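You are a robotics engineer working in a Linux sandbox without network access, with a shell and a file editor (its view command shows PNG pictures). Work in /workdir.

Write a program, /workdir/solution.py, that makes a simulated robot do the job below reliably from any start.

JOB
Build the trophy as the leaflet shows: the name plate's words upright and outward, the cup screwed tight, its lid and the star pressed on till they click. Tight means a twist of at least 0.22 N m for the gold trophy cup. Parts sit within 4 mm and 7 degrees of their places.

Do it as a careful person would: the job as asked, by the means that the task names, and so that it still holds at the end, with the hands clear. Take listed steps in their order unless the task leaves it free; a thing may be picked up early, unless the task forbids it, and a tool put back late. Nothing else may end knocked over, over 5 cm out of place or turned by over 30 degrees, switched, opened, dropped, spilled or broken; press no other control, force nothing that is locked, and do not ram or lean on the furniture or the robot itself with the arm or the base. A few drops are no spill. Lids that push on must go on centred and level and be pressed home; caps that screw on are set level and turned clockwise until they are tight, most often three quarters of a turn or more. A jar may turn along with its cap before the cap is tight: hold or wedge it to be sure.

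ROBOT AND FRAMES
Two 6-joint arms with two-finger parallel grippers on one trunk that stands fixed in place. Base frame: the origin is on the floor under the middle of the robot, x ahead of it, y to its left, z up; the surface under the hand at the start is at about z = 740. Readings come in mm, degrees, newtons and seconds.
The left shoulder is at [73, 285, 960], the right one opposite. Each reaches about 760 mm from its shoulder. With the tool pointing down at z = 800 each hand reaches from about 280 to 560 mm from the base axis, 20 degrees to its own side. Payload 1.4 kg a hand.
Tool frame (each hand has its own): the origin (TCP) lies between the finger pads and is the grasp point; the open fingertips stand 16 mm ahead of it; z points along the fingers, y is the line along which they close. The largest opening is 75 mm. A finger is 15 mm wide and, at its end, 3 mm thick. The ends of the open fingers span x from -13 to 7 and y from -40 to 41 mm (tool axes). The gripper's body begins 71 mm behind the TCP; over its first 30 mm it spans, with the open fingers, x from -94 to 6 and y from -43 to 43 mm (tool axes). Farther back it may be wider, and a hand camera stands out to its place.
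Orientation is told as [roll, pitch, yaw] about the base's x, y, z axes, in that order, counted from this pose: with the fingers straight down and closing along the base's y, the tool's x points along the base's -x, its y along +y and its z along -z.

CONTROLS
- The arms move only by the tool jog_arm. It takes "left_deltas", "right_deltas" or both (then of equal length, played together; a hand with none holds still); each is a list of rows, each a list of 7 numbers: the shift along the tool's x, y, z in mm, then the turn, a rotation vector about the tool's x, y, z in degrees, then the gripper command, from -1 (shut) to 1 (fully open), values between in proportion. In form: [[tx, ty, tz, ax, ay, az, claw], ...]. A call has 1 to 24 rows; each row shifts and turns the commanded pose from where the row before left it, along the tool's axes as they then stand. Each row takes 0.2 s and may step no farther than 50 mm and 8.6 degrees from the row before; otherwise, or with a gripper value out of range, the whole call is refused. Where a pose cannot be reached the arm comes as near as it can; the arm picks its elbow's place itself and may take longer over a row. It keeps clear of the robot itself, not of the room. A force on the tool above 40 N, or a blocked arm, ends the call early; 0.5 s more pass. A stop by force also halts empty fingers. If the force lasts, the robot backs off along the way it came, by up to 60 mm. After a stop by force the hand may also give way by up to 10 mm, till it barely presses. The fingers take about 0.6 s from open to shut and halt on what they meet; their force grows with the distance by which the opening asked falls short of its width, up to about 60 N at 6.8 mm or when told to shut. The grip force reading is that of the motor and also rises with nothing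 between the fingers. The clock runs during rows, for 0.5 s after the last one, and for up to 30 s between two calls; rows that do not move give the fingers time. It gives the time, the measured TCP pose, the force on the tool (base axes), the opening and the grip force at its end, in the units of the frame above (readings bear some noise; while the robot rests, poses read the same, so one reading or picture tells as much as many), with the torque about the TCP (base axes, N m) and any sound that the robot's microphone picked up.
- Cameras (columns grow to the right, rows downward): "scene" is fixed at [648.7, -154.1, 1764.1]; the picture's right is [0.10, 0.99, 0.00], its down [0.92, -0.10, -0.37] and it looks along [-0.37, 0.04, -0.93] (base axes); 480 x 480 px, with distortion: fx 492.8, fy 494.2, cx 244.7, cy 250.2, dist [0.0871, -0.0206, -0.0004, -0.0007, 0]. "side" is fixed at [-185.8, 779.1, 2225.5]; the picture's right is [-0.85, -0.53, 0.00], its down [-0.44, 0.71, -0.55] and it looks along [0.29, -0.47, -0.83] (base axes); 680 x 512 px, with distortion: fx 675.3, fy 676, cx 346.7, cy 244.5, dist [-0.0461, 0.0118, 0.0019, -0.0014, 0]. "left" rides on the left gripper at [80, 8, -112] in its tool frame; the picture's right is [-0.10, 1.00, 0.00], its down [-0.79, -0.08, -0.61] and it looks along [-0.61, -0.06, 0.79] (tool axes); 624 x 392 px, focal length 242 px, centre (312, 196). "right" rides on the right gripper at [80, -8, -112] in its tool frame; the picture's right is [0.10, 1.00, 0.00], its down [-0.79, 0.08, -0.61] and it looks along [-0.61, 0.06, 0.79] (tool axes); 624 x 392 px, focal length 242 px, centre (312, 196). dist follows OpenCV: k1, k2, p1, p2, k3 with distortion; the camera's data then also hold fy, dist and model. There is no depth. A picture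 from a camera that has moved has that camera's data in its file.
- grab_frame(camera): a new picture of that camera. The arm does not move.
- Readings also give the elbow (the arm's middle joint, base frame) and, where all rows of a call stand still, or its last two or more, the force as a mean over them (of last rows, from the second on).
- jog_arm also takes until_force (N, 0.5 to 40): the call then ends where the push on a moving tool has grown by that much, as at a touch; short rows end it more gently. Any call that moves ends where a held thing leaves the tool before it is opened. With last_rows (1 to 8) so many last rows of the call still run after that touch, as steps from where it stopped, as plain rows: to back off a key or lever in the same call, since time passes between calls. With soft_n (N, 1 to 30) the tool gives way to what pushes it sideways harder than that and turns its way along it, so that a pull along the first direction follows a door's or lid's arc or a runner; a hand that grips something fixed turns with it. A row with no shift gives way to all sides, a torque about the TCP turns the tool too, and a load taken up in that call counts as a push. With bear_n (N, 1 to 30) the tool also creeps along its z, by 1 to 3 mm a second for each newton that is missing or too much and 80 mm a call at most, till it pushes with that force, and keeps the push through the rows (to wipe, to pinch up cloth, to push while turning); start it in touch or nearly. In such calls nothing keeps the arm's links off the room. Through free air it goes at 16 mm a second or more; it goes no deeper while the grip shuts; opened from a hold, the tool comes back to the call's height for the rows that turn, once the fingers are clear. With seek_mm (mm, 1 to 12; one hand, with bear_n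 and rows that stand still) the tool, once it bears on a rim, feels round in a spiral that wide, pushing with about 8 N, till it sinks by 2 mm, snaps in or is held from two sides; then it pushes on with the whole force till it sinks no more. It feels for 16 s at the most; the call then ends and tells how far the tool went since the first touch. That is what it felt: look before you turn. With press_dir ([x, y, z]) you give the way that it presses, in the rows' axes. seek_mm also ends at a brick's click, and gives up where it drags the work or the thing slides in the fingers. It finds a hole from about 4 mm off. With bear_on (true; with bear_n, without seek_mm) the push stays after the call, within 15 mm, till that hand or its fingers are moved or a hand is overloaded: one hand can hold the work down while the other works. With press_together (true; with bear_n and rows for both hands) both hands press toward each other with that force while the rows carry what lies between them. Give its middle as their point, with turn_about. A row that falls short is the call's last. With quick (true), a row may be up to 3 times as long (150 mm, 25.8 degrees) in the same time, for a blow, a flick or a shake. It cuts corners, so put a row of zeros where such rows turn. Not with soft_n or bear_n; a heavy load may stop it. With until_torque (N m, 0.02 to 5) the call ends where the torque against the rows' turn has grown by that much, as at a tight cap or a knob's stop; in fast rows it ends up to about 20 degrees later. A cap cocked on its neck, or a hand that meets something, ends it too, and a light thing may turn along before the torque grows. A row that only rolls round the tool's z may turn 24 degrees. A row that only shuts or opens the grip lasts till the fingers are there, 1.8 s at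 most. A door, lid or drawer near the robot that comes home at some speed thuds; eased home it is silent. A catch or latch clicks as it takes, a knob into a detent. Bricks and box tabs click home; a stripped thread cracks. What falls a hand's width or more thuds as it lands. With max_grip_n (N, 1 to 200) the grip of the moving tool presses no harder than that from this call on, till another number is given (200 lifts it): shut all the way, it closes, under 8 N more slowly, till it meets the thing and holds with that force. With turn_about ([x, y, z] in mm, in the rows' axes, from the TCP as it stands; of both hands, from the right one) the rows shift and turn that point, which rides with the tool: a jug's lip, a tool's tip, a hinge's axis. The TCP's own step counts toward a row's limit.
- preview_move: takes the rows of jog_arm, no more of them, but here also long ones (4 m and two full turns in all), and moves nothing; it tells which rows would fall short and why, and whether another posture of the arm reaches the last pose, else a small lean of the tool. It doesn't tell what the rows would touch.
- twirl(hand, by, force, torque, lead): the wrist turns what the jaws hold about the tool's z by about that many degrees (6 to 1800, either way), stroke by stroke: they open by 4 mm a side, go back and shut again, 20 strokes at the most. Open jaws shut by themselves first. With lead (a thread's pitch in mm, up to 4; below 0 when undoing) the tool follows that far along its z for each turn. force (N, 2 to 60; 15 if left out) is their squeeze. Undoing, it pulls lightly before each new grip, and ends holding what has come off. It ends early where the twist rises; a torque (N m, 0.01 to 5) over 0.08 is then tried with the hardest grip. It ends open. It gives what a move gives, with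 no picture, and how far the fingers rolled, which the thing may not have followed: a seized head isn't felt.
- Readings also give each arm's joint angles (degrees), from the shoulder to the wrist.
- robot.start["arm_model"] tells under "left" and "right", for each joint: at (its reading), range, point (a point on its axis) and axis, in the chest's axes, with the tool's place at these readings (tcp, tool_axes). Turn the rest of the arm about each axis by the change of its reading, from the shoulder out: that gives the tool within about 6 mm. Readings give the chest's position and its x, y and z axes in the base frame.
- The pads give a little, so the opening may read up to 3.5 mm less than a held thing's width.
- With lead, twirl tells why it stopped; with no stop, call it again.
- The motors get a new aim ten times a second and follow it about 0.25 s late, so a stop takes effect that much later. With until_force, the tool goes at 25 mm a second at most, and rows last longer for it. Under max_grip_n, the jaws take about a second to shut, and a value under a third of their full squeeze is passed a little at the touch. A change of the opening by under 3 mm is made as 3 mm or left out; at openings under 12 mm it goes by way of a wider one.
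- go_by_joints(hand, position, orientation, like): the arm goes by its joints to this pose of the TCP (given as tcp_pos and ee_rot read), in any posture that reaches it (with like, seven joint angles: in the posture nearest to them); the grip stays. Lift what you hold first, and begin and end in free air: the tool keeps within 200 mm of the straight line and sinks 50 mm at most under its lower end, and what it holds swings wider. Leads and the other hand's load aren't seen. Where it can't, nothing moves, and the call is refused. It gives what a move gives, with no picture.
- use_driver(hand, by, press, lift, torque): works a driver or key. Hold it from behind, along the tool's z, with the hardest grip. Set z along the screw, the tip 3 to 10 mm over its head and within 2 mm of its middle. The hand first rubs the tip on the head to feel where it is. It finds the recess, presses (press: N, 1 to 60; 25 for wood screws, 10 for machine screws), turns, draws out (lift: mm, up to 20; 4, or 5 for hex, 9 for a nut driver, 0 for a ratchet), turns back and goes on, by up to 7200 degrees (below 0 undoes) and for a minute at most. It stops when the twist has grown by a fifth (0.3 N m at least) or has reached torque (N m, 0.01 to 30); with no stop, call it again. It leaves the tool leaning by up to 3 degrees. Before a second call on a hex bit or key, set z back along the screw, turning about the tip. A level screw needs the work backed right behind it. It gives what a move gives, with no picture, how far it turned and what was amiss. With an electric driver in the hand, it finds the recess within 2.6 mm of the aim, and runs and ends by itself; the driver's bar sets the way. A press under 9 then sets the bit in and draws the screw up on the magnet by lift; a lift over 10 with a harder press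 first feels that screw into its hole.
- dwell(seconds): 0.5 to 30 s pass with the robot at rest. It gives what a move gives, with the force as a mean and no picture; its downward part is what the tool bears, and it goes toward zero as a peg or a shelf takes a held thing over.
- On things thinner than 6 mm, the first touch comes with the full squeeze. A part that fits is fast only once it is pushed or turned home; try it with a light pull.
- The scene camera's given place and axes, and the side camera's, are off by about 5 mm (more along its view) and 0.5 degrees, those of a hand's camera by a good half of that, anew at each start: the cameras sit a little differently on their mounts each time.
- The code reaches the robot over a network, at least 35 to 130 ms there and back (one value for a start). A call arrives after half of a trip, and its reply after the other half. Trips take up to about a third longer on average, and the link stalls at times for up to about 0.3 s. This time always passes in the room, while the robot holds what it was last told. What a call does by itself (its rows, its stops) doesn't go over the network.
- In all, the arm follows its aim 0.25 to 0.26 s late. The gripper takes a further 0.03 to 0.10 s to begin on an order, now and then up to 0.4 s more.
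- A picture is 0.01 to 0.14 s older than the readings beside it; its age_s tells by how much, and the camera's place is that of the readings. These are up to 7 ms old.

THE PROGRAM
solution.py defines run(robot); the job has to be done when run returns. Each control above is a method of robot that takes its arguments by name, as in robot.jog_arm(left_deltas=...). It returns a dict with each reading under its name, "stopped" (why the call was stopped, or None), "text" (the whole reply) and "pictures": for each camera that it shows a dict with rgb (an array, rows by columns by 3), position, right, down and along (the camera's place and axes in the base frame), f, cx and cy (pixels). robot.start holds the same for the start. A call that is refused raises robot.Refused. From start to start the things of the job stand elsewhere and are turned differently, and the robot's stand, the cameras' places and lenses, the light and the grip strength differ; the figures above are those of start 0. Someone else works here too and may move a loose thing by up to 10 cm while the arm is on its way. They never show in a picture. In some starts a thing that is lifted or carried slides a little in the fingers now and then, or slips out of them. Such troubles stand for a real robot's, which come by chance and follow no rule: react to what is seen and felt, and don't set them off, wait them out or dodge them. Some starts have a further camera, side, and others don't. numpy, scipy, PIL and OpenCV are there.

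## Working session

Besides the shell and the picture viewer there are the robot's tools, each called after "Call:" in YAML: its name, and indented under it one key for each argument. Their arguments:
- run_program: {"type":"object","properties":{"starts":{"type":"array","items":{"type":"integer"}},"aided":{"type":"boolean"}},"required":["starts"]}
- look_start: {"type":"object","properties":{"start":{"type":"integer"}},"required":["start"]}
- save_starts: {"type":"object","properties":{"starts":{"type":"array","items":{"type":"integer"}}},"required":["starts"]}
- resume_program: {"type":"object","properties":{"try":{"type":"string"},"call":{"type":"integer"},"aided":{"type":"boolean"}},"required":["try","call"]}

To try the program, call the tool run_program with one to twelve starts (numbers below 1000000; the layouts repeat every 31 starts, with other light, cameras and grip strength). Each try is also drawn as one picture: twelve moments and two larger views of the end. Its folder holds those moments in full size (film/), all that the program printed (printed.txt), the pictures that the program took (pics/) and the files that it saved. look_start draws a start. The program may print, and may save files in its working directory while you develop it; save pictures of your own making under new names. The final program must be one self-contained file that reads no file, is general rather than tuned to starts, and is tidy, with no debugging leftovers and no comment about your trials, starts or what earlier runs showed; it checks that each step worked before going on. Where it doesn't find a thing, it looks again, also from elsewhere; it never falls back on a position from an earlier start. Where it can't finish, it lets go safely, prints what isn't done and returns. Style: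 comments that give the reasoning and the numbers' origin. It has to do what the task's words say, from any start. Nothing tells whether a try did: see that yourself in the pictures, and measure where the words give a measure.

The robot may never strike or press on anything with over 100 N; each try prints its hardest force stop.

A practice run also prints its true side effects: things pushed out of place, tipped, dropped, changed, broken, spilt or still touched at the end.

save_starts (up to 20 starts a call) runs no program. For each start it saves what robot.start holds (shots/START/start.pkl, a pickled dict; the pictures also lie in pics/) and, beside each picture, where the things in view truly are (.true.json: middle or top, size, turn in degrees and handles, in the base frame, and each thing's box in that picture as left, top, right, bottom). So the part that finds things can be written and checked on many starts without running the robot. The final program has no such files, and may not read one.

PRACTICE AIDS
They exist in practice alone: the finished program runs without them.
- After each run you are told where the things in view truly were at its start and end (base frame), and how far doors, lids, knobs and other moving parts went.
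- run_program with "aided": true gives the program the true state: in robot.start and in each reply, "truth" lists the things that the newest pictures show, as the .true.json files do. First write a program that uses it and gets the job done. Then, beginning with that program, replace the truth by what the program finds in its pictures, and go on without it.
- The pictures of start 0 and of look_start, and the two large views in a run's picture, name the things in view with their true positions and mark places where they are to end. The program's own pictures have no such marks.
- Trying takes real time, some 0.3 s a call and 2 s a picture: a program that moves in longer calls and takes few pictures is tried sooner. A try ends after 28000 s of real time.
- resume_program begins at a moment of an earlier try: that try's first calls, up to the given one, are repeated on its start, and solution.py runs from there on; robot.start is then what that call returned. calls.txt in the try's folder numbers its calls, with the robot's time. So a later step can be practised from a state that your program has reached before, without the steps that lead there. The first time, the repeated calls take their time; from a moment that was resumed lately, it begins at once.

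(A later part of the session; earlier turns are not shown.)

```bash
cd /workdir; cat src/f_arm.py src/g_room.py
```

```text
# ---------------------------------------------------------------------------------------------
# Moving one arm. Its joints are soft and stick, so moves are worked out joint by joint.
# ---------------------------------------------------------------------------------------------

class Trouble(Exception):
    """A step did not go as it should."""


class Link:
    """The robot and its newest readings."""

    def __init__(self, robot):
        self.robot, self.reply = robot, robot.start

    def call(self, control, **arguments):
        self.reply = getattr(self.robot, control)(**arguments)
        return self.reply


class Arm:
    # Measured per joint: the angle by which it stops short of its aim, the play of its gear
    # to either side, and its stiffness in N m per degree.
    DRAG = np.array([0.24, 0.4, 0.48, 0.5, 0.46, 0.39])
    DRAG_PER_MM = np.array([0, 0.001, 0, 0, 0, 0])      # the shoulder's grows with the reach
    PLAY = np.array([0.13, 0.02, 0, 0, 0.09, 0.05])
    STIFFNESS = np.array([1.4, 1.4, 1.4, 0.175, 0.175, 0.175])
    SCATTER = np.array([0.12, 0.2, 0.2, 0.17, 0.14, 0.14])     # degrees by which its stop varies

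    def __init__(self, link, name):
        self.link, self.name, self.side = link, name, 1 if name == 'left' else -1
        self.rig, self.table_hue = Rig(self.side), None
        self.held, self.hold = None, None       # the thing in the fingers and its pose in the tool frame
        self.claw, self.heard = 1.0, ''
        self.push = np.zeros(3)                 # force that the tool is to exert, in N
        self.bias, self.play = np.array([0, 0, 1.0, 0, 0, 0]), np.zeros(6)
        self.command = self.motors

    def read(self, key):
        return np.array(self.link.reply[f'{self.name}_{key}'], float)

    @property
    def motors(self):
        rotation = Rotation.from_euler('xyz', self.read('ee_rot'), degrees=True).as_rotvec(degrees=True)
        return solve_joints(self.side, shift(self.read('tcp_pos')) @ twist(rotation) @ DOWN)

    @property
    def q(self):
        return self.motors + self.play

    @property
    def pose(self):
        return self.rig.tool(self.q)

    @property
    def opening(self):
        return float(self.read('opening'))

    @property
    def force(self):
        return np.array(self.link.reply.get(f'{self.name}_mean force', self.read('contact_force')), float)

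    def resync(self):
        """Rows count from the commanded pose, which can't be read: this sets it to the present one."""
        self.command, self.push = self.motors, np.zeros(3)
        try:
            self.link.call('go_by_joints', hand=self.name, position=self.read('tcp_pos').tolist(),
                           orientation=self.read('ee_rot').tolist(), like=self.read('joint angles').tolist())
        except self.link.robot.Refused:
            pass

    def rows(self, commands):
        """The jog rows that lead through these joint commands, within a row's 50 mm and 8.6 degrees."""
        rows = []
        for a, b in zip([self.command, *commands], commands):
            step = inverse(chain(self.side, a)[0]) @ chain(self.side, b)[0]
            poses = chain(self.side, np.linspace(a, b, int(max(norm(place(step)) / 42, norm(rotvec(step)) / 7.5)) + 2))[0]
            steps = inverse(poses[:-1]) @ poses[1:]
            rows += np.c_[place(steps), rotvec(steps), np.full(len(steps), self.claw)].tolist()
        return rows

    def send(self, commands, rest=1, **options):
        rows = self.rows(commands) + [[0, 0, 0, 0, 0, 0, self.claw]] * rest
        self.command = commands[-1] if len(commands) else self.command
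        for first in range(0, len(rows), 24):
            before = self.motors
            reply = self.link.call('jog_arm', **{f'{self.name}_deltas': rows[first:first + 24]}, **options)
            self.play = np.clip(self.play - (self.motors - before), -self.PLAY, self.PLAY)
            self.heard += str(reply.get('heard') or '')
            short = [key for key in reply if key.startswith(self.name) and 'out of reach' in key]
            if reply['stopped'] or short:
                self.resync()
                raise Trouble(f'the {self.name} arm stopped: {reply["stopped"] or short[0]}')

    def jacobian(self, q, point=(0, 0, 0)):
        """Shift of a point of the tool frame (mm) and turn of the tool (degrees) for a degree of each joint."""
        tool, places, axes = chain(self.side, q + self.rig.errors[:6])
        return np.c_[np.radians(np.cross(axes, carry(tool, point) - places)), axes].T

    def follow(self, path, free=True, rest=1):
        """Leads the joints through these angles, each aimed past its goal by its drag.

        In free air, part of what is left of the error goes into the tool's bias for the next moves.
        """
        start, last, motors = self.q, self.q, self.motors
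        way, commands = np.zeros(6), []
        for q in path:
            moves = abs(q - last) > 0.1
            way, last = np.where(moves, np.sign(q - last), way), np.where(moves, q, last)
            J = self.jacobian(q)
            aim = last + (self.DRAG + self.DRAG_PER_MM * np.degrees(norm(J[:2, 0])) + self.PLAY) * way
            # A force is made by aiming each joint off by its share of the torque, so the tool stays put.
            trim = np.degrees(J[:3].T) / 1000 @ self.push / self.STIFFNESS
            trim += np.linalg.solve(J.T @ J + 0.1 * np.eye(6), J.T @ self.bias)
            commands.append(np.where(way, aim, motors) + trim)
        self.send(commands, rest)
        if free:
            self.bias += 0.25 * J @ (np.clip(last - self.q, -0.8, 0.8) * (abs(self.q - start) > 0.2))

    def swing(self, corners, pace):
        """Goes through the joint angles in corners, starting and ending gently; pace in mm a row."""
        corners = np.vstack([self.q, corners])
        tools = chain(self.side, corners)[0]
        lengths = np.maximum(norm(np.diff(place(tools), axis=0), axis=1), 5 * abs(np.diff(corners, axis=0)).max(1))
        along = np.r_[0, np.cumsum(lengths + 1e-3)]
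        stations = along[-1] * (1 - np.cos(np.linspace(0, np.pi, int(1.5 * along[-1] / pace) + 3)[1:])) / 2
        self.follow(np.array([np.interp(stations, along, column) for column in corners.T]).T)

    def line(self, *goals, pace=15, free=True):
        """Moves the tool straight to a goal pose; of several, at once to the first and then on through the rest."""
        corners, poses = goals if len(goals) > 1 else [self.pose, *goals], []
        for a, b in zip(corners, corners[1:]):
            count = int(max(norm(place(b) - place(a)), 2 * norm(rotvec(b @ inverse(a)))) / pace) + 1
            poses += [between(a, b, k / count) for k in range(1, count + 1)]
        path = self.rig.joints(np.array([*goals[:-1][:1], *poses]))
        if leeway(path).min() < -1:
            raise Trouble(f'the {self.name} arm cannot reach that far')
        self.follow(path, free)

    def nudge(self, goal, point=None, pace=3, free=True, weights=(1, 1, 1, 0.6, 0.6, 0.3)):
        """A small move that brings a point of the tool frame where the goal pose puts it.

        Each joint that moves adds its scatter, so the set of joints is taken that promises the
        least error; weights count it in mm and degrees. Tells whether any move was worth making.
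        """
        pose, point = self.pose, np.zeros(3) if point is None else point
        wanted = np.r_[carry(goal, point) - carry(pose, point), rotvec(goal @ inverse(pose))] * weights
        J = self.jacobian(self.q, point) * np.array(weights)[:, None]
        # Elbow and wrist stop less surely as the arm straightens.
        scatter = self.SCATTER * (1 + np.array([0, 0, 1, 1, 0, 0]) * (max(80 - self.q[2], 0) / 30) ** 2)
        options = []
        for used in itertools.product((0, 1), repeat=6):
            step = np.linalg.lstsq(J * used, wanted, rcond=None)[0]
            if (abs(step) > 0.11).sum() == sum(used) and leeway(self.q + step) > min(0, leeway(self.q)) - 0.5:
                options.append((norm(J @ step - wanted) ** 2 + norm(J * used * scatter) ** 2, step))
        step = min(options, key=lambda option: option[0])[1]
        if abs(step).max() < 0.1:
            return False
        self.follow(np.linspace(self.q, self.q + step, int(norm(wanted[:3]) / pace) + 2)[1:], free)
        return True

    def settle(self, goal, point=None, tries=3, **options):
        """Gets as near to the goal pose as the joints' friction allows."""
        if norm(place(goal) - place(self.pose)) > 12 or norm(rotvec(goal @ inverse(self.pose))) > 4:
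            self.line(goal)
        for _ in range(tries):
            if not self.nudge(goal, point, **options):
                break

    def press(self, newtons):
        """Bears down with that force, where the tool is."""
        self.push = -newtons * Z
        self.follow([self.q], free=False, rest=3)

    def open(self, width):
        self.claw = float(np.clip(width / 37.5 - 1, -1, 1))
        self.held = self.hold = None
        self.send([], 2)

    def shut(self, newtons):
        self.claw = -1.0
        self.send([], 3, max_grip_n=newtons)
        return self.opening

    def look(self):
        """A picture from the hand's camera, posed in the base frame, with the hand's own cover marked."""
        view = View(self.link.robot.grab_frame(camera=self.name)['pictures'][self.name], self.table_hue)
        view.reading, view.pose = self.q, self.rig.camera(self.q)
        return self.covered(view)

    def covered(self, view):
        view.cover = (fingers(self.opening, 1) + PALM).moved(view.pose @ inverse(self.rig.mount))
        view.paint(view.cover, view.labels, colour=UNSEEN)
        return view


# ---------------------------------------------------------------------------------------------
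# Free space, and ways through it.
# ---------------------------------------------------------------------------------------------

def hand_spheres(side, opening):
    """Centres (tool frame) and radii of spheres that wrap the fingers, body, wrist and camera."""
    half = np.array(Finger(FINGER).corners)
    half = np.vstack([*half, *(half[:-1] + half[1:]) / 2]) + [0, opening / 2, 0]
    spheres = [(*p, 0) for p in np.vstack([half, half * [1, -1, 1]])]
    spheres += [(x, y, -80, 26) for x in (-72, -40, -10) for y in (-36, 0, 36)]
    spheres += [(-44, 0, -125, 36), (-44, 0, -165, 36), (80, 8 * side, -112, 24), (35, 0, -118, 14)]
    return np.array(spheres, float)


def cylinder_gap(points, x, y, radius, top):
    out, up = np.hypot(points[..., 0] - x, points[..., 1] - y) - radius, points[..., 2] - top
    return np.hypot(np.maximum(out, 0), np.maximum(up, 0)) + np.minimum(np.maximum(out, up), 0)


def facing(side, point, tilt, yaw=0.0):
    """A tool pose at the point: leaning away from the arm by tilt, then turned about the vertical."""
    return shift(point) @ turn(Z, heading(point - shoulder(side)) + yaw) @ turn(Y, -np.asarray(tilt)) @ DOWN


def polar(side, bearing, radius, z):
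    return carry(turn(Z, bearing), radius * X) + shoulder(side) * [1, 1, 0] + z * Z


class Room:
    """Where the table lies, and what stands on or behind it."""

    CELL, CORNER, CELLS = 10.0, np.array([0.0, -900.0]), (110, 180)     # a grid over the arms' reach

    def __init__(self, arms):
        self.arms, self.posts = arms, {}        # posts: name -> [(x, y, radius, top)]
        self.centres = np.moveaxis(np.indices(self.CELLS), 0, -1) * self.CELL + self.CORNER
        self.walls = self.boards = np.full(self.CELLS, 999.0)
        self.table = np.zeros(self.CELLS)

    def lookup(self, grid, points):
        cells = np.clip((points[..., :2] - self.CORNER) / self.CELL + 0.5, 0, np.array(self.CELLS) - 1).astype(int)
        return grid[cells[..., 0], cells[..., 1]]

    def chart(self, views):
        """Table top is what shows green in at least two pictures; what rises behind it is in the way."""
        points, votes = np.dstack([self.centres, np.full(self.CELLS, TABLE)]), np.zeros(self.CELLS)
        for view in views:
            uv = view.pixels(points)
            green = cv2.erode((view.labels == GREEN).astype(np.uint8), np.ones((3, 3)))
            votes += cv2.remap(green, uv.astype(np.float32), None, cv2.INTER_NEAREST) * view.shows(uv)
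        disc = cv2.getStructuringElement(cv2.MORPH_ELLIPSE, (13, 13))       # fills in the parts' footprints
        table = cv2.morphologyEx((votes >= 2).astype(np.uint8), cv2.MORPH_OPEN, np.ones((3, 3)))
        patches = cv2.connectedComponents(cv2.morphologyEx(table, cv2.MORPH_CLOSE, disc))[1]
        table = (patches == np.bincount(patches[patches > 0]).argmax()).astype(np.uint8)
        behind = (table == 0) & np.any([self.lookup(cv2.erode(table, np.ones((5, 5))), u * self.centres)
                                        for u in np.linspace(0.2, 1, 30)], axis=0)
        within = cv2.fillConvexPoly(np.zeros_like(table), cv2.convexHull(cv2.findNonZero(table)), 1)
        within = cv2.erode(within, np.ones((5, 5))) > 0

        def distance(blocked):
            inner, outer = (cv2.distanceTransform(m.astype(np.uint8), cv2.DIST_L2, 5) for m in (blocked, ~blocked))
            return self.CELL * np.minimum(outer - inner, 99)

        self.walls, self.boards, self.table = distance(behind & ~within), distance(behind & within), distance(table == 0)

    def gap(self, points, skip=()):
        """Distance of points from the walls, the leaflet and all things but those in skip."""
        height = points[..., 2] - TABLE
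        # The leaflet stands on the table, 265 mm high, and leans back by a third of that.
        gap = np.minimum(self.lookup(self.walls, points),
                         np.maximum(self.lookup(self.boards, points) + 0.3 * height, height - 275))
        for name, posts in self.posts.items():
            for post in posts if name not in skip else ():
                gap = np.minimum(gap, cylinder_gap(points, *post))
        return gap

    def body(self, arm, q, opening, load=None):
        """Spheres (centres for each posture, radii) of an arm with its hand and load."""
        spheres = hand_spheres(arm.side, opening)
        if load is not None:
            spheres = np.vstack([spheres, np.c_[load, np.zeros(len(load))]])
        tool, places, _ = chain(arm.side, q + arm.rig.errors[:6])
        hand = spheres[:, :3] @ np.swapaxes(tool[..., :3, :3], -1, -2) + place(tool)[..., None, :]
        links = [places[..., k, :] * (1 - u) + places[..., k + 1, :] * u for k in (1, 2) for u in (0.25, 0.5, 0.75, 1)]
        centres = np.concatenate([hand, np.stack(links, -2)], -2) + arm.rig.errors[6:9]
        return centres, np.r_[spheres[:, 3], [40] * len(links)]

    def clearance(self, arm, q, opening, load=None, skip=(), floor=True):
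        """The least gap round the arm for each posture in q. Without floor, fingers and load may touch the table."""
        q = np.nan_to_num(q)
        centres, radii = self.body(arm, q, opening, load)
        gap = np.minimum(self.gap(centres, skip), np.where(floor | (radii > 0), centres[..., 2] - TABLE, 999))
        # The robot's shelf and shoulders, both where they are and where its controller keeps off them.
        drawn = (chain(arm.side, q)[0] @ inverse(arm.rig.tool(q)))[..., None, :3, :]
        for points in (centres, (drawn[..., :3] @ centres[..., None])[..., 0] + drawn[..., 3]):
            own = np.maximum(points[..., 0] - 160, points[..., 2] - 845)
            for side in (1, -1):
                own = np.minimum(own, cylinder_gap(points, *shoulder(side)[:2], 60, 1000))
            gap[..., :-8] = np.minimum(gap, own)[..., :-8]
        other = next(a for a in self.arms if a is not arm)
        theirs, their_radii = self.body(other, other.q, other.opening)
        for centre, radius in zip(theirs[-21::2], their_radii[-21::2]) if 'other arm' not in skip else ():
            gap = np.minimum(gap, norm(centres - centre, axis=-1) - radius - 25)
        return (gap - radii).min(-1)

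    def route(self, arm, goal, load=None):
        """Joint-space corners of the shortest of some ways to the goal that keeps 25 mm clear."""
        start, side = arm.q, arm.side
        stations = [(radius, z, tilt) for z, tilt in ((880, 0), (880, 30), (960, 10), (1020, 20), (1100, 35), (1180, 50))
                    for radius in (260, 340, 420, 500)]
        bends = arm.rig.joints(np.array([facing(side, polar(side, 0, r, z), tilt) for r, z, tilt in stations]))
        ways = [[goal]]
        for bend in bends[leeway(bends) > 3]:
            a, m, b = (np.r_[q[0], bend[1:4], q[4:]] for q in (start, (start + goal) / 2, goal))
            level = [np.r_[q[0], bend[1:]] for q in (start, goal)]
            ways += [[a, goal], [m, goal], [b, goal], [a, b, goal], [*level, goal]]

        def dense(way):
            corners = np.vstack([start, way])
            return np.vstack([np.linspace(p, q, int(abs(q - p).max() / 2.5) + 2) for p, q in zip(corners, corners[1:])])

        best = (-np.inf, None)
        for way in sorted(ways, key=lambda way: norm(np.diff([start, *way], axis=0) * [2, 1, 1, 0.6, 0.6, 0.3], axis=1).sum()):
            path = dense(way)
            gaps = self.clearance(arm, path, arm.opening, load)
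            travelled = np.r_[0, np.cumsum(norm(np.diff(place(chain(side, path)[0]), axis=0), axis=1))]
            # Near its ends a way can't be asked to keep much clearer than the ends themselves.
            needed = np.minimum(25, np.minimum(gaps[0] + 0.15 * travelled, gaps[-1] + 0.15 * (travelled[-1] - travelled)) - 4)
            best = max(best, ((gaps - needed).min(), way), key=lambda option: option[0])
            if best[0] >= 0:
                break
        if best[0] < -15:
            raise Trouble(f'there is no clear way for the {arm.name} arm')
        return best[1]
```

```bash
cd /workdir; cat src/h_bench.py src/i_hands.py
```

```text
# ---------------------------------------------------------------------------------------------
# The bench: what is known of the things on it, and how to look at them.
# ---------------------------------------------------------------------------------------------

# Each part's pose in the finished trophy, from the leaflet and the parts' heights.
SEATS = {'plate': shift(0, -46.6, 5), 'drum': shift(0, 0, 30), 'dish': shift(0, 0, 48), 'column': shift(0, 0, 52),
         'top': shift(0, 0, 116), 'stem': shift(0, 0, 132), 'cup': shift(0, 0, 160), 'lid': shift(0, 0, 212),
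         'star': shift(0, 0, 234)}

# Viewpoints for measuring an arm: bearing from the line to the parts, radius, height, tilt, swing, roll.
# They stay above the rod (z = 909) and bring every joint into play.
SURVEY = [(0, 250, 1000, 0, 0, 0), (22, 360, 965, 5, 0, -10), (28, 300, 970, 0, 0, -60), (15, 340, 980, 15, -30, -25),
          (0, 420, 965, 22, 0, 0), (-15, 340, 980, 15, 30, 25), (-25, 330, 970, 0, 0, 60), (-20, 370, 965, 5, 0, 10),
          (-8, 400, 965, 12, -15, 80), (8, 400, 965, 12, 15, -80), (0, 330, 1060, 20, 0, 0)]


class Bench:
    def __init__(self, robot):
        self.link = Link(robot)
        self.arms = [Arm(self.link, 'left'), Arm(self.link, 'right')]
        self.room = Room(self.arms)
        self.poses, self.built = {}, {}         # poses of the loose things, and of the parts on the base in its frame

    def model(self, name):
        if name == 'base':
            return sum((MODELS[part].moved(seat) for part, seat in self.built.items()), MODELS['base'])
        return MODELS[name]

    def top(self, name):
        return carry(self.poses[name], self.model(name).points)[:, 2].max()

    def note(self, name, pose):
        """Records where a thing now stands (None: nowhere), for finding it and for keeping clear of it."""
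        posts = self.room.posts
        for key in (name, 'rod') if name == 'base' else (name,):
            self.poses.pop(key, None)
            posts.pop(key, None)
        if pose is None:
            return
        self.poses[name] = pose
        if name == 'base':
            stack = max([0] + [seat[2, 3] + MODELS[part].points[:, 2].max() for part, seat in self.built.items()])
            posts[name] = [(*carry(pose, [x, y, 0])[:2], 34, TABLE + 41) for x in (-22, 22) for y in (-25, 22)]
            posts['rod'] = [(*pose[:2, 3], 10, TABLE + ROD_TIP), (*pose[:2, 3], 29, TABLE + stack)]
        elif name in ('stand', 'plate'):
            length, radius = (58, 24) if name == 'stand' else (24, 10)
            posts[name] = [(*carry(pose, MODELS[name].middle + x * X)[:2], radius, self.top(name))
                           for x in np.linspace(-length, length, 5)]
        else:
            middle = carry(pose, MODELS[name].middle)[:2]
            posts[name] = [(*middle, norm(carry(pose, MODELS[name].points)[:, :2] - middle, axis=1).max(), self.top(name))]

    def load(self, arm):
        """Some points on the held thing, in the tool frame."""
        if arm.held:
            points = self.model(arm.held).points
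            return carry(arm.hold, points[::len(points) // 60 + 1])

    def travel(self, arm, goal):
        q = arm.rig.joints(goal)
        if leeway(q) < 0:
            raise Trouble(f'the {arm.name} arm cannot reach that far')
        arm.swing(self.room.route(arm, q, self.load(arm)), 22 if arm.held else 36)

    def park(self, arm):
        """Takes an arm high and to its own side, out of the other's way."""
        home = facing(arm.side, polar(arm.side, 22 * arm.side, 270, 1070), 25)
        if norm(place(arm.pose) - place(home)) > 25:
            self.travel(arm, home)

    def use(self, arm):
        for other in self.arms:
            if other is not arm:
                self.park(other)

    def tour(self, arm, target, viewpoints):
        """Pictures of the table round the target from those viewpoints that are free."""
        views = []
        for bearing, radius, z, tilt, swing, roll in viewpoints:
            point = polar(arm.side, heading(target - shoulder(arm.side)) + bearing, radius, z)
            goal = facing(arm.side, point, tilt) @ turn(X, -swing) @ turn(Z, -roll)
            q = arm.rig.joints(goal)
            if leeway(q) > 2 and self.room.clearance(arm, q, arm.opening, self.load(arm)) > 20:
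                self.travel(arm, goal)
                views.append(arm.look())
        return views

    def survey(self):
        """Finds the kit, and measures both arms against it."""
        for arm in self.arms:
            arm.resync()
            arm.open(75)
        # Until the things are known, nothing may sweep lower than the rod's tip.
        self.room.posts['unknown'] = [(450, 0, 600, TABLE + ROD_TIP)]
        for arm in self.arms:
            self.park(arm)
        scene = View(self.link.robot.grab_frame(camera='scene')['pictures']['scene'])
        marks = scene.on_level(small_blobs(scene), TABLE + 12)
        marks = marks[(marks[:, 0] > 180) & (norm(marks[:, :2], axis=1) < 850)]
        if len(marks) < 3:
            raise Trouble('the parts are not in view')
        surveys = {}
        for arm in self.arms:
            views = surveys[arm.rig] = self.tour(arm, np.median(marks, 0), SURVEY)
            self.park(arm)
            arm.table_hue = np.median([view.table_hue for view in views], 0)
            arm.rig.measure_mount(views[::2])
            for view in views:
                arm.covered(view)
            align_roughly(arm.rig, views, marks)
        poses = identify([view.posed(rig.camera(view.reading)) for rig in surveys for view in surveys[rig]], KIT)
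        calibrate(surveys, poses)
        self.room.chart([scene] + [view.posed(rig.camera(view.reading)) for rig in surveys for view in surveys[rig]])
        del self.room.posts['unknown']
        self.enter(poses)

    def enter(self, poses):
        for name, pose in poses.items():
            if name == 'rack':
                self.note('plate', pose @ PLATE_IN_STAND)
            self.note('stand' if name == 'rack' else name, pose)

    def observe(self, arm):
        """Takes a picture, and measures in it how the held thing sits in the fingers."""
        view = arm.look()
        if arm.held:
            model, own = self.model(arm.held), view.posed(arm.rig.mount)
            # The jaws centre a thing, but it may slide along the pads and swivel between them.
            swivel = 0.4 if arm.held in ('base', 'plate') else 2
            fit = own.fit(model, arm.hold, (2, 1.5, 1.5, 0.2, swivel, 0.2), 8)
            print('    hold', arm.held, round(fit.support, 2), round(merit(own, model, fit), 2), place(fit.pose) - place(arm.hold), rotvec(fit.pose @ inverse(arm.hold)), arm.opening)  #DBG
            if fit.support < 0.35:
                raise Trouble(f'the {arm.held} is not in the fingers as it should be')
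            arm.hold = fit.pose
            held = model.moved(view.pose @ inverse(arm.rig.mount) @ arm.hold)
            view.cover += held
            view.paint(held, view.labels, colour=UNSEEN)
        return view

    def sight(self, view, name):
        """The pose that a picture gives a thing near its noted place, or None if it isn't there."""
        model, guess, company = self.model(name), self.poses[name], (name,)
        if name == 'plate' and guess[2, 2] > 0.9:
            model, company = MODELS['rack'].moved(inverse(PLATE_IN_STAND)), ('plate', 'stand')
        others = sum((self.model(other).moved(T) for other, T in self.poses.items()
                      if other not in company and norm(place(T) - place(guess)) < 170), Model())
        spin = 0.02 if name in ROUND and abs(guess[2, 2]) > 0.99 else 8
        fit = view.fit(model, guess, (10, 10, 1.5, 0.15, 0.15, spin), 16, others)
        print('    sight', name, round(fit.support, 2), round(merit(view, model, fit), 2), place(fit.pose) - place(guess), rotvec(fit.pose @ inverse(guess)))  #DBG
        if merit(view, model, fit) < 0.5:
            return None
        self.note(name, at([*fit.pose[:2, 3], guess[2, 3]], turn(Z, rotvec(fit.pose @ inverse(guess))[2]) @ guess))
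        return fit.pose

    def locate(self, arm, name):
        """A thing's pose, from a fresh picture."""
        pose = self.sight(self.observe(arm), name)
        if pose is None:
            raise Trouble(f'the {name} is not where it was')
        return pose


# ---------------------------------------------------------------------------------------------
# Fetching things and setting them down.
# ---------------------------------------------------------------------------------------------

# Where the pads meet a part: the height on its axis, how far ahead of the TCP, the part's width
# there, the squeeze in N, the least height of the fingertips, and the tool's turns about the axis
# and leans from it. The plate's leans are those that keep the hand off the rod behind its holder.
ANY_WAY = np.arange(0, 360, 15)
Grip = namedtuple('Grip', 'height ahead width squeeze floor spins leans', defaults=(ANY_WAY, np.arange(0, 360, 5)))
GRIPS = {'base': [Grip(125, 0, 6, 60, 60)],
         'plate': [Grip(33, 9, 62, 25, 27, [90], np.arange(40, 120, 5)),
                   Grip(33, 9, 2, 30, 27, [0, 180], np.r_[-50:-10:5, 60])],
         'drum': [Grip(9, 9, 55.7, 40, 1)],
         'dish': [Grip(4, 11, 53.6, 40, 0)],
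         'column': [Grip(60, 0, 39.1, 30, 20)],
         'top': [Grip(10, 9, 47.7, 40, 1)],
         'stem': [Grip(26, 4, 24, 40, 6)],
         'cup': [Grip(54, 2, 55.2, 40, 20)],
         'lid': [Grip(26, 8, 15.8, 40, 19)],
         'star': [Grip(21, 11, 22.3, 20, 0, [90, 270])]}
FINGERTIP = np.array([[x, 0, FINGER[-1][0], 1] for x in FINGER[-1][1:3]])
BASE_WEIGHT = 8.0                               # N, as the arm felt it

# A way to move a thing: the arm, its grip, the tool's pose in the thing's frame, and where to.
Plan = namedtuple('Plan', 'cost arm grip tool target')


def fingertip_height(tools):
    return (tools[..., 2, :] @ FINGERTIP.T).min(-1)


def backed(tools, top):
    """The tool poses drawn back along their own axes, till the fingertips are 22 mm over that height."""
    length = np.clip((top + 22 - fingertip_height(tools)) / np.maximum(-tools[..., 2, 2], 0.1), 35, 110)
    return tools @ shift(-length[..., None] * Z)


def tools_for(grip, pose):
    """Tool poses for this grip on a thing: the jaws close level, and the fingers point downward."""
    pad = shift(0.45 * grip.ahead - 4, 0, grip.ahead)           # on the finger's slanting middle line
    tools = pose @ shift(0, 0, grip.height) @ turn(Z, grip.spins)[:, None] @ turn(Y, -grip.leans) @ DOWN @ inverse(pad)
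    tools = tools[(abs(tools[..., 2, 1]) < 0.06) & (tools[..., 2, 2] < -0.45)]
    floor = pose[2, 3] + grip.floor if pose[2, 2] > 0.9 else TABLE
    return shift(np.maximum(floor - fingertip_height(tools), 0)[:, None] * Z) @ tools


class Handler(Bench):
    def strain(self, arm, stages, opening, skip):
        """How awkward it is to lead the tool through these stages (each an array of poses); inf if it can't."""
        q = arm.rig.joints(np.array(stages))
        spare = leeway(q).min(0)
        cost = np.full(len(spare), np.inf)
        q, spare, able = q[:, spare > 1.5], spare[spare > 1.5], spare > 1.5
        if able.any():
            gap = self.room.clearance(arm, q, opening, skip=(*skip, 'other arm'), floor=False).min(0)
            cost[able] = (np.maximum(14 - spare, 0) / 5) ** 2 + ((q[0, :, 4] - 90) / 30) ** 2 + (q[0, :, 5] / 80) ** 2 + \
                np.where(gap > 1, (np.maximum(15 - gap, 0) / 7) ** 2, np.inf)
        return cost

    def plan(self, name, targets, prices=0.0, rises=(0, 30), skip=(), lean=60, arms=None):
        """The easiest way to take a thing and bring it to one of the target poses, each with its price.

        rises: the heights over a target through which it has to pass. lean: the most that the tool
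        may lean from the vertical there. Returns None if there is no way.
        """
        best, pose = Plan(np.inf, *[None] * 4), self.poses[name]
        own = (name, 'rod') if name == 'base' else (name, 'stand') if name == 'plate' else (name,)
        for arm, grip in itertools.product(arms or self.arms, GRIPS[name]):
            opening, tools = min(grip.width + 24, 75), tools_for(grip, pose)
            if not len(tools):
                continue
            taking = self.strain(arm, [tools, backed(tools, self.top(name)), shift(20 * Z) @ tools], opening, own)
            tools, taking = inverse(pose) @ tools[taking < np.inf], taking[taking < np.inf]
            leans = np.degrees(np.arccos(np.clip(-targets[:, 2, :3] @ tools[:, :3, 2].T, -1, 1)))
            least = np.where(leans <= lean + 1, np.reshape(prices, (-1, 1)) + taking + (leans / 25) ** 2, np.inf)
            order = np.argsort(least, axis=None)
            for first in range(0, min(len(order), 40000), 500):
                m, n = np.unravel_index(order[first:first + 500], least.shape)
                if least[m[0], n[0]] >= best.cost:
                    break
                ends = targets[m] @ tools[n]
                stages = [shift(rise * Z) @ ends for rise in rises] + [shift(rises[0] * Z) @ ends @ shift(-50 * Z)]
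                cost = least[m, n] + self.strain(arm, stages, opening, (*own, *skip))
                k = cost.argmin()
                if cost[k] < best.cost:
                    best = Plan(cost[k], arm, grip, tools[n[k]], targets[m[k]])
        return best if best.arm else None

    def close_on(self, arm, name, grip, goal, top):
        """Goes in from the backed-off pose and shuts the jaws on the thing."""
        arm.settle(backed(goal, top), tries=1)
        arm.line(goal @ shift(-14 * Z))
        arm.nudge(goal @ shift(-14 * Z))
        arm.line(goal, pace=5, free=False)
        width = arm.shut(grip.squeeze)
        print('    shut', name, width, place(arm.pose) - place(goal), rotvec(arm.pose @ inverse(goal)))  #DBG
        # The pads give by up to 3.5 mm.
        if not max(grip.width - 4.5, 0.5) < width < grip.width + 2.5:
            self.let_go(arm, top)
            raise Trouble(f'the fingers did not close on the {name} as they should')

    def fetch(self, name, plan):
        """Looks at the thing from close by, takes it, and lifts it clear."""
        arm = plan.arm
        self.use(arm)
        arm.open(plan.grip.width + 24)
        self.travel(arm, backed(self.poses[name] @ plan.tool, self.top(name)))
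        pose = self.locate(arm, name)
        self.close_on(arm, name, plan.grip, pose @ plan.tool, self.top(name))
        hold = inverse(arm.pose) @ pose
        arm.held, arm.hold = name, shift(-carry(hold, plan.grip.height * Z)[1] * Y) @ hold
        self.note(name, None)
        arm.push = BASE_WEIGHT * Z * (name == 'base')
        arm.line(shift(20 * Z) @ arm.pose, pace=6)
        self.observe(arm)

    def let_go(self, arm, top):
        """Opens the fingers and draws them back till they are over that height."""
        arm.open(arm.opening + 20)
        away = np.array([between(arm.pose, backed(arm.pose, top), part) for part in np.linspace(0.2, 1, 9)])
        arm.line(away[max(np.cumprod(leeway(arm.rig.joints(away)) > 1).sum() - 1, 0)])

    def set_down(self, arm, target):
        name = arm.held
        self.travel(arm, shift(25 * Z) @ target @ inverse(arm.hold))
        self.observe(arm)
        goal = target @ inverse(arm.hold)
        arm.settle(shift(8 * Z) @ goal, tries=1)
        arm.line(shift(-2 * Z) @ goal, pace=3, free=False)
        if arm.push.any():
            arm.press(0)
        self.note(name, target)
        self.let_go(arm, self.top(name))
        self.locate(arm, name)

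    def free_spots(self, name, radius):
        """Places on the table with room for a thing of that radius, and the room to spare at each."""
        spots = np.dstack([self.room.centres, np.full(Room.CELLS, TABLE)])[::2, ::2].reshape(-1, 3)
        skip = (name, 'rod') if name == 'base' else (name,)
        spare = np.minimum(self.room.gap(spots, skip), 3 * (self.room.lookup(self.room.table, spots) - radius) + radius) - radius
        return spots[spare > 15], spare[spare > 15]
```

```bash
cd /workdir; cat src/j_job.py; cat build.py devhook.py x3.py x5.py show.sh
```

```text
# ---------------------------------------------------------------------------------------------
# The job.
# ---------------------------------------------------------------------------------------------

def all_ways(spots, rest=np.eye(4)):
    """Poses on these spots, in every heading."""
    return (shift(spots)[:, None] @ turn(Z, ANY_WAY) @ rest).reshape(-1, 4, 4)


class Job(Handler):
    def site_prices(self, spots):
        """How ill each spot suits the building: cup, lid and star need an upright tool high over it."""
        prices = []
        for arm in self.arms:
            radius = norm((spots - shoulder(arm.side))[:, :2], axis=1)
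            far = sum(norm((place(T) - shoulder(arm.side))[:2]) > 570 for name, T in self.poses.items() if name in ROUND)
            prices.append(((radius - 285) / 35) ** 2 + 0.7 * far)
        return np.min(prices, 0)

    def move(self, name, targets, prices=0.0):
        plan = self.plan(name, targets, prices)
        if plan is None:
            raise Trouble(f'there is no way to move the {name}')
        print('  move', name, plan.arm.name, round(plan.cost, 1), place(plan.target), heading(plan.target[:3, 0]), angle(plan.tool[:3, 2], -Z))  #DBG
        self.fetch(name, plan)
        self.set_down(plan.arm, plan.target)

    def plate_plan(self):
        return self.plan('plate', self.poses['base'][None] @ SEATS['plate'], rises=(0, 45), skip=('base',))

    def site_for_plate(self):
        """A pose for the base in which the plate can be brought to its holder, if possible on a good site."""
        here = self.poses['base']
        spots, spare = self.free_spots('base', 66)
        prices = np.minimum(self.site_prices(spots), 18) + (np.maximum(90 - spare, 0) / 30) ** 2
        try:
            for patience in range(20):
                self.note('base', None)
                wish = self.plan('plate', all_ways(spots, SEATS['plate']), np.repeat(prices, len(ANY_WAY)), (0, 45))
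                if wish is None:
                    break
                site = wish.target @ inverse(SEATS['plate'])
                self.note('base', site)
                fitting = self.plate_plan()
                self.note('base', here)
                moving = self.plan('base', site @ turn(Z, ANY_WAY))
                if fitting and moving and fitting.cost < wish.cost + 2 and moving.cost < 4 + patience:
                    return site
                prices[norm(spots - place(site), axis=1) < 70] += 5
        finally:
            self.note('base', here)
        raise Trouble('the plate is out of reach')

    def turn_base_for_plate(self):
        site = self.site_for_plate()
        for _ in range(2):
            self.move('base', site @ turn(Z, ANY_WAY), 30 * (ANY_WAY > 0))
            if norm(rotvec(site @ inverse(self.poses['base']))) < 10:
                break

    # --- Feeling a part in ---------------------------------------------------------------------

    def lead(self, arm, *poses, pace=2):
        """Leads the held part through these poses; where it can't follow, it presses with 0.5 N a mm."""
        arm.line(*(pose @ inverse(arm.hold) for pose in poses), pace=pace, free=False)

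    def present(self, arm, pose):
        """Brings the held part's underside as exactly as can be to that pose, in free air."""
        arm.settle(pose @ inverse(arm.hold), place(arm.hold))

    def slot_plate(self, arm, seat, side):
        """Feeds the plate into its slot, first the lower corner on that side. Tells whether it went in.

        The slot has well under a mm of play, but its back is the block's face, which stands from
        18 mm (the rails' tops) to 25 mm over the seat: each corner in turn is leant on that.
        """
        corner = np.array([31.0 * side, 1, 0])

        def pose(out, back, up, dip, lead):
            return seat @ shift(side * out, back, up) @ about(corner, turn(Z, side * lead) @ turn(Y, side * dip) @ turn(X, 1.5))

        def reached():
            return (carry(inverse(seat) @ arm.pose @ arm.hold, corner) - corner) * [side, 1, 1]

        self.present(arm, pose(-2.5, -4, 21.5, 6, 2))
        print('    before', reached())  #DBG
        self.lead(arm, pose(-2.5, 2.5, 21.5, 6, 2))
        face = reached()[1]
        print('    leant', reached(), arm.force)  #DBG
        # Down the face, then along it till the corner meets the end of the slot.
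        self.lead(arm, pose(-2.5, face + 1.5, 21, 6, 2), pose(-2.5, face + 1.5, 14.5, 6, 2), pose(5, face + 1.5, 14.5, 6, 2))
        end = reached()[0]
        print('    corner', reached(), arm.force); tr(self, 'plate', 'base')  #DBG
        self.lead(arm, pose(end + 1, face + 1, 14.5, 6, 2), pose(end + 1, face + 1, 14.5, 6, -2), pose(end, face + 1, 8, 2, -1.5))
        print('    both', reached(), arm.force); tr(self, 'plate', 'base')  #DBG
        if place(inverse(seat) @ arm.pose @ arm.hold)[2] > 13.5:
            self.lead(arm, pose(0, face, 28, 2, 0), pace=4)
            return False
        self.lead(arm, seat @ shift(*reached()[:2] * [side, 1], 0), pace=3)
        print('    home', reached(), arm.force); tr(self, 'plate', 'base')  #DBG
        return True

    def insert_plate(self):
        plan = self.plate_plan()
        arm = plan.arm
        self.fetch('plate', plan)
        self.travel(arm, shift(45 * Z) @ self.poses['base'] @ SEATS['plate'] @ inverse(arm.hold))
        mark('hover')  #DBG
        for side in (1, -1) * 3:
            self.present(arm, self.locate(arm, 'base') @ SEATS['plate'] @ shift(0, -5, 30))
            if self.slot_plate(arm, self.locate(arm, 'base') @ SEATS['plate'], side):
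                return self.release(arm, SEATS['plate'])
        raise Trouble('the plate does not go into its holder')

    def release(self, arm, seat):
        """Lets go of the held part on the trophy, and checks that it has come to that seat."""
        name = arm.held
        self.let_go(arm, max(self.top('base'), carry(arm.pose @ arm.hold, MODELS[name].points)[:, 2].max()))
        self.inspect(arm, name, seat)
        self.built[name] = seat
        self.note('base', self.poses['base'])

    def inspect(self, arm, name, seat):
        view, model = self.observe(arm), MODELS[name]
        whole = copy.copy(view)
        whole.cover = view.cover + model.moved(self.poses['base'] @ seat)
        base = self.sight(whole, 'base')
        base = self.poses['base'] if base is None else base
        fit = view.fit(model, base @ seat, (0.7, 0.7, 4, 0.5, 0.5, 0.5), 6, self.model('base').moved(base))
        print('    inspect', name, round(fit.support, 2), round(merit(view, model, fit), 2), place(inverse(base @ seat) @ fit.pose)); tr(self, name, 'base')  #DBG

    def find_hole(self, arm, entry, play=1.1):
        """Taps the held part down lightly here and there round the entry pose, till it sinks in.

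        play: by how much it may miss and still go in. Returns the pose at which it entered.
        """
        def tap(aim, depth):
            self.present(arm, shift(*aim, level + 5) @ entry)
            before = place(arm.pose @ arm.hold) - place(entry)  #DBG
            self.lead(arm, shift(*aim, level - depth) @ entry, pace=2.5)
            print('    tap', aim, before, place(arm.pose @ arm.hold) - place(entry), arm.force)  #DBG
            return place(arm.pose @ arm.hold) - place(entry)

        # A first tap beside the hole tells the height at which the part is stopped.
        level = 0.0
        level = tap((4 + play) * arm.pose[:2, 1], 5)[2]
        grid = np.moveaxis(np.mgrid[-6:6.01:0.25, -6:6.01:0.25], 0, -1)
        odds = (1 + (norm(grid, axis=2) / 2) ** 2) ** -2
        for _ in range(20):
            touch = tap(grid[np.unravel_index(cv2.GaussianBlur(odds, (0, 0), 2 * play).argmax(), odds.shape)], 5)
            if touch[2] < level - 2.3:
                return shift(*touch[:2], level) @ entry
            level = max(level, touch[2] - 0.5)
            odds *= 1 - 0.65 * np.exp(-(norm(grid - touch[:2], axis=2) / play) ** 2)
        raise Trouble(f'the {arm.held} does not go in')

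    def bring(self, name, height, lean):
        """Fetches a part, by way of a nearer spot if need be, and holds it over the trophy."""
        for _ in range(3):
            entries = all_ways(place(self.poses['base'])[None] + height * Z)
            plan = self.plan(name, entries, rises=(0, 25, -10), skip=('base', 'rod'), lean=lean)
            if plan:
                break
            self.relay(name)
        else:
            raise Trouble(f'the {name} cannot be brought to the trophy')
        arm = plan.arm
        print('  bring', name, arm.name, round(plan.cost, 1), angle(plan.tool[:3, 2], -Z))  #DBG
        self.fetch(name, plan)
        self.travel(arm, shift(25 * Z) @ plan.target @ inverse(arm.hold))
        base = self.locate(arm, 'base')
        self.present(arm, at(carry(base, (height + 10) * Z), plan.target))
        return arm, at(carry(self.locate(arm, 'base'), height * Z), plan.target)

    def relay(self, name):
        """Moves a part to where the arm at the trophy has it at hand."""
        near = min(self.arms, key=lambda arm: norm(place(self.poses['base']) - shoulder(arm.side)))
        spots, spare = self.free_spots(name, 32)
        prices = ((norm((spots - shoulder(near.side))[:, :2], axis=1) - 400) / 50) ** 2 + (np.maximum(80 - spare, 0) / 20) ** 2
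        self.move(name, all_ways(spots, resting(name)), np.repeat(prices, len(ANY_WAY)))

    def thread(self, name):
        arm, entry = self.bring(name, ROD_TIP, 25)
        mark('over ' + name)  #DBG
        if name == 'column':
            # It is wide enough to go over the rod unaided, but has to find the dish, whose rim is 8 mm high.
            rim = SEATS[name][2, 3] + 8
            self.lead(arm, shift((rim + 10 - ROD_TIP) * Z) @ entry, pace=8)
            entry, way = self.find_hole(arm, at(carry(self.locate(arm, 'base'), rim * Z), entry), 2.2), 8
        else:
            # Down the rod to the seat, or till the rod's tip is 8 mm from the palm.
            entry = self.find_hole(arm, entry)
            tool = entry @ inverse(arm.hold)
            way = min(ROD_TIP - SEATS[name][2, 3], (carry(inverse(tool), place(entry))[2] + 63) / -tool[2, 2])
        self.lead(arm, shift(-way * Z) @ entry, pace=5)
        print('    lowered', way, place(arm.pose @ arm.hold) - place(entry), arm.force)  #DBG
        self.release(arm, SEATS[name])

    # --- The cup, its lid and the star ---------------------------------------------------------

    def place_cup(self):
        arm, entry = self.bring('cup', ROD_TIP, 25)
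        mark('over cup')  #DBG
        self.find_hole(arm, entry)
        self.release(arm, shift(THREAD * Z) @ SEATS['cup'])

    def best_stroke(self):
        """The arm, and the tool's poses in the cup's frame, for the longest clockwise turn up to 180 degrees."""
        cup = self.poses['base'] @ self.built['cup']
        tools = tools_for(GRIPS['cup'][0]._replace(spins=np.arange(0, -360, -10), leans=np.zeros(1)), cup)
        best = (-np.inf,)
        for arm in self.arms:
            cost = self.strain(arm, [tools, shift(3 * Z) @ tools], 75, ('base', 'rod'))
            for first, length in itertools.product(range(36), range(5, 20)):
                span = (first + np.arange(length)) % 36
                best = max(best, ((3 - cost[span]).sum(), arm, inverse(cup) @ tools[span]), key=lambda option: option[0])
        if len(best) == 1:
            raise Trouble('the cup is out of reach for turning')
        return best[1:]

    def screw_cup(self):
        """Turns the cup, stroke by stroke, till the twist is well over 0.22 N m.

        The base would turn along at 0.15 N m, so the hand bears down on it meanwhile. It then slips
        at about 0.5 N m, which also keeps the thread from being forced.
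        """
        arm, tools = self.best_stroke()
        self.use(arm)
        arm.open(75)
        self.travel(arm, backed(self.poses['base'] @ self.built['cup'] @ tools[0], self.top('base')))
        twists, turned, press = [], 0, 12
        while turned < 360 * (THREAD + 3):
            heading_before = self.poses['base']
            cup = at(carry(self.locate(arm, 'base'), place(self.built['cup'])), heading_before)
            arm.settle(cup @ tools[0])
            width = arm.shut(60)
            if abs(width - GRIPS['cup'][0].width + 1) > 3:
                raise Trouble('the fingers did not close on the cup as they should')
            cup = shift((arm.pose - cup @ tools[0])[2, 3] * Z) @ cup
            for first in range(0, len(tools) - 1, 3):
                arm.push = -press * Z
                arm.line(*cup @ tools[first:first + 4], pace=12, free=False)
                turned += 10 * len(tools[first + 1:first + 4])
                twists.append(arm.read('torque')[2])
                rise = min(twists[-2:]) - np.median(twists[:12])
                press = 18 if rise > 0.08 or turned > 360 * (THREAD - 1) else press
                print('    twist', turned, twists[-1], round((arm.command - arm.motors)[5], 1), arm.force, place(arm.pose) - place(cup @ tools[min(first + 3, len(tools) - 1)]))  #DBG
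                if rise > 0.3:
                    break
            arm.press(0)
            arm.open(75)
            tr(self, 'cup', 'base')  #DBG
            self.built['cup'] = shift(max(THREAD - turned / 360, 0) * Z) @ SEATS['cup']
            if rise > 0.3:
                return self.let_go(arm, self.top('base'))
            arm.line(*cup @ tools[::-1], pace=15)
        raise Trouble('the cup does not come tight')

    def press_home(self, arm, name):
        """Bears down harder and harder till the click is heard."""
        arm.heard = ''
        for newtons in range(10, 56, 6):
            arm.press(newtons)
            print('    press', newtons, arm.force, place(arm.pose), arm.heard)  #DBG
            if arm.heard:
                break
        arm.press(0)
        if not arm.heard:
            raise Trouble(f'the {name} does not click')

    def fit_lid(self):
        arm, entry = self.bring('lid', SEATS['lid'][2, 3] + 6, 15)
        mark('over lid')  #DBG
        self.find_hole(arm, entry)
        self.press_home(arm, 'lid')
        self.release(arm, SEATS['lid'])

    def place_star(self):
        arm, entry = self.bring('star', SEATS['star'][2, 3] + 8, 60)
        mark('over star')  #DBG
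        entry = self.find_hole(arm, entry)
        self.lead(arm, shift(-9 * Z) @ entry)
        print('    lowered', place(arm.pose @ arm.hold) - place(entry), arm.force); tr(self, 'star', 'lid')  #DBG
        self.release(arm, at(place(SEATS['star']), inverse(self.poses['base']) @ entry))
# build.py EXPERIMENT [RUN CALL]  -> dev solution ; build.py final
import sys,glob,pickle
src=''.join(open(f).read() for f in sorted(glob.glob('/workdir/src/[a-y]_*.py')))
if sys.argv[1]=='final': src+=open('/workdir/src/z_run.py').read()
else:
    st=pickle.dumps(pickle.load(open(f'/workdir/runs/{sys.argv[2]}/log.pkl','rb'))['states'][int(sys.argv[3])]) if len(sys.argv)>2 else None
    src+=open('/workdir/devhook.py').read()+f'RESUME={st!r}\n'+open(sys.argv[1]).read()
compile(src,'solution.py','exec'); open('/workdir/solution.py','w').write(src)


import sys, pickle, time, traceback
np.set_printoptions(precision=2,suppress=True,linewidth=170)
TN={'trophy base':'base','parts stand':'stand','white marble drum':'drum','gold column dish':'dish','blue column':'column','silver column top':'top','gold cup stem':'stem','gold trophy cup':'cup','gold cup lid':'lid','red star':'star','silver name plate':'plate'}
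TT={}; LOG=[]; CALLS=[0]; B=[None]
class Spy:
    def __init__(s,robot): s.robot=robot; s.start=robot.start; s.Refused=robot.Refused; s.note(robot.start)
    def note(s,r):
        for t in r.get('truth') or []: TT[TN.get(t['name'],t['name'])]=t
    def __getattr__(s,k):
        def f(**kw):
            CALLS[0]+=1; r=getattr(s.robot,k)(**kw); s.note(r)
            if k=='grab_frame':
                b=B[0]; arm=next((a for a in b.arms if a.name==kw['camera']),None)
                LOG.append(dict(call=CALLS[0],cam=kw['camera'],g=r,r=b.link.reply,q=arm.q if arm else None,held=arm.held if arm else None,hold=arm.hold if arm else None,poses=dict(b.poses),built=dict(b.built)))
            elif k!='preview_move':
                ex=[l for l in r['text'].split('\n') if l and 'joints allow a turn' not in l and not l.startswith(('left_','right_','chest','clock','stopped: None','stops'))]
                if ex: print('   call',CALLS[0],ex)
            return r
        return f
def compare(poses):
    A=[];Bb=[];N=[]
    for k,t in TT.items():
        if k in poses:
            m=MODELS['stand' if k=='rack' else k].middle; A.append(carry(poses[k],m)[:2]); Bb.append(t['centre'][:2]); N.append((k,t))
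    if len(A)<2: return
    A=np.array(A);Bb=np.array(Bb); a,b=A-A.mean(0),Bb-Bb.mean(0); th=np.degrees(np.arctan2((a[:,0]*b[:,1]-a[:,1]*b[:,0]).sum(),(a*b).sum())); e=a@turn(Z,th)[:2,:2].T-b
    print('  frame',A.mean(0)-Bb.mean(0),round(th,2),'scale',round(100*(norm(a)/norm(b)-1),2),'missing',set(KIT)-set(poses)-{'rack'},' '.join(f"{k}:{norm(x):.1f}"+(f"/{wrap(heading(poses[k][:3,0])+th-t['yaw']):.0f}" if k in SYMMETRY else '') for (k,t),x in zip(N,e)))
def state(b):
    return dict(poses=dict(b.poses),built=dict(b.built),maps=(b.room.walls,b.room.boards,b.room.table),arms=[{k:v for k,v in a.__dict__.items() if k not in('link','rig')}|dict(errors=a.rig.errors,mount=a.rig.mount) for a in b.arms],TT=dict(TT),call=CALLS[0])
def restore(b,st):
    b.built=st['built'] if isinstance(st['built'],dict) else {n:SEATS[n] for n in st['built']}; b.room.walls,b.room.boards,b.room.table=st['maps']; TT.update(st['TT']); CALLS[0]=st['call']
    for a,d in zip(b.arms,st['arms']):
        d=dict(d); a.rig.errors=d.pop('errors'); a.rig.mount=d.pop('mount'); a.__dict__.update(d)
    for n,p in st['poses'].items(): b.note(n,p)
STATES={}
MOVES=[]
_follow=Arm.follow
def _traced(a,path,free=True,rest=1):
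    q0,b0=a.q,a.bias.copy()
    try: _follow(a,path,free,rest)
    finally: MOVES.append(dict(call=CALLS[0],arm=a.name,q0=q0,path=np.array(path),free=free,bias=b0,cmd=a.command.copy(),trim=a.push.copy(),q=a.q,motors=a.motors,err=place(a.pose)-place(a.rig.tool(np.array(path[-1]))),F=a.force,held=a.held,who=traceback.extract_stack()[-2].name))
Arm.follow=_traced
_print=print; DBG=open('dbg.txt','w')
def print(*a,**k):
    _print(f'[{CALLS[0]}]',*a,file=DBG,flush=True)
    if not str(a[0]).startswith((' ','--')): _print(*a,**k)
def mark(tag): STATES[CALLS[0]]=pickle.loads(pickle.dumps(state(B[0]))); print(f'-- {tag} call {CALLS[0]} clock {B[0].link.reply["clock"]} cpu {time.process_time():.0f}')
def run(robot):
    spy=Spy(robot); b=B[0]=(Job if 'Job' in globals() else Bench)(spy)
    try:
        if RESUME: restore(b,pickle.loads(RESUME))
        experiment(b)
    except Exception: print(' '+traceback.format_exc()); print('>'.join(f.name for f in traceback.extract_tb(sys.exc_info()[2])[1:]),repr(sys.exc_info()[1]))
    finally:
        pickle.dump(dict(log=LOG,moves=MOVES,states=STATES,end=state(b)),open('log.pkl','wb'))
def tr(b,*names):
    b.link.robot.grab_frame(camera='scene')
    print('  truth',' | '.join(f"{n} {TT[n]['centre']} y{TT[n]['yaw']:.0f} t{TT[n].get('tilt')}" for n in names if n in TT))
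def experiment(b):
    if not RESUME: b.survey(); mark('survey')
    b.turn_base_for_plate(); mark('base')
    b.insert_plate(); mark('plate')
    for n in ('drum','dish','column','top','stem'):
        b.thread(n); mark(n)
def experiment(b):
    b.place_cup(); mark('cup')
    b.screw_cup(); mark('screw')
    b.fit_lid(); mark('lid')
    b.place_star(); mark('star')
grep -v "call [0-9]* \[" /workdir/runs/$1/dbg.txt | sed 's/  */ /g; s/\[ /[/g; s/ \]/]/g' | cut -c1-170
```

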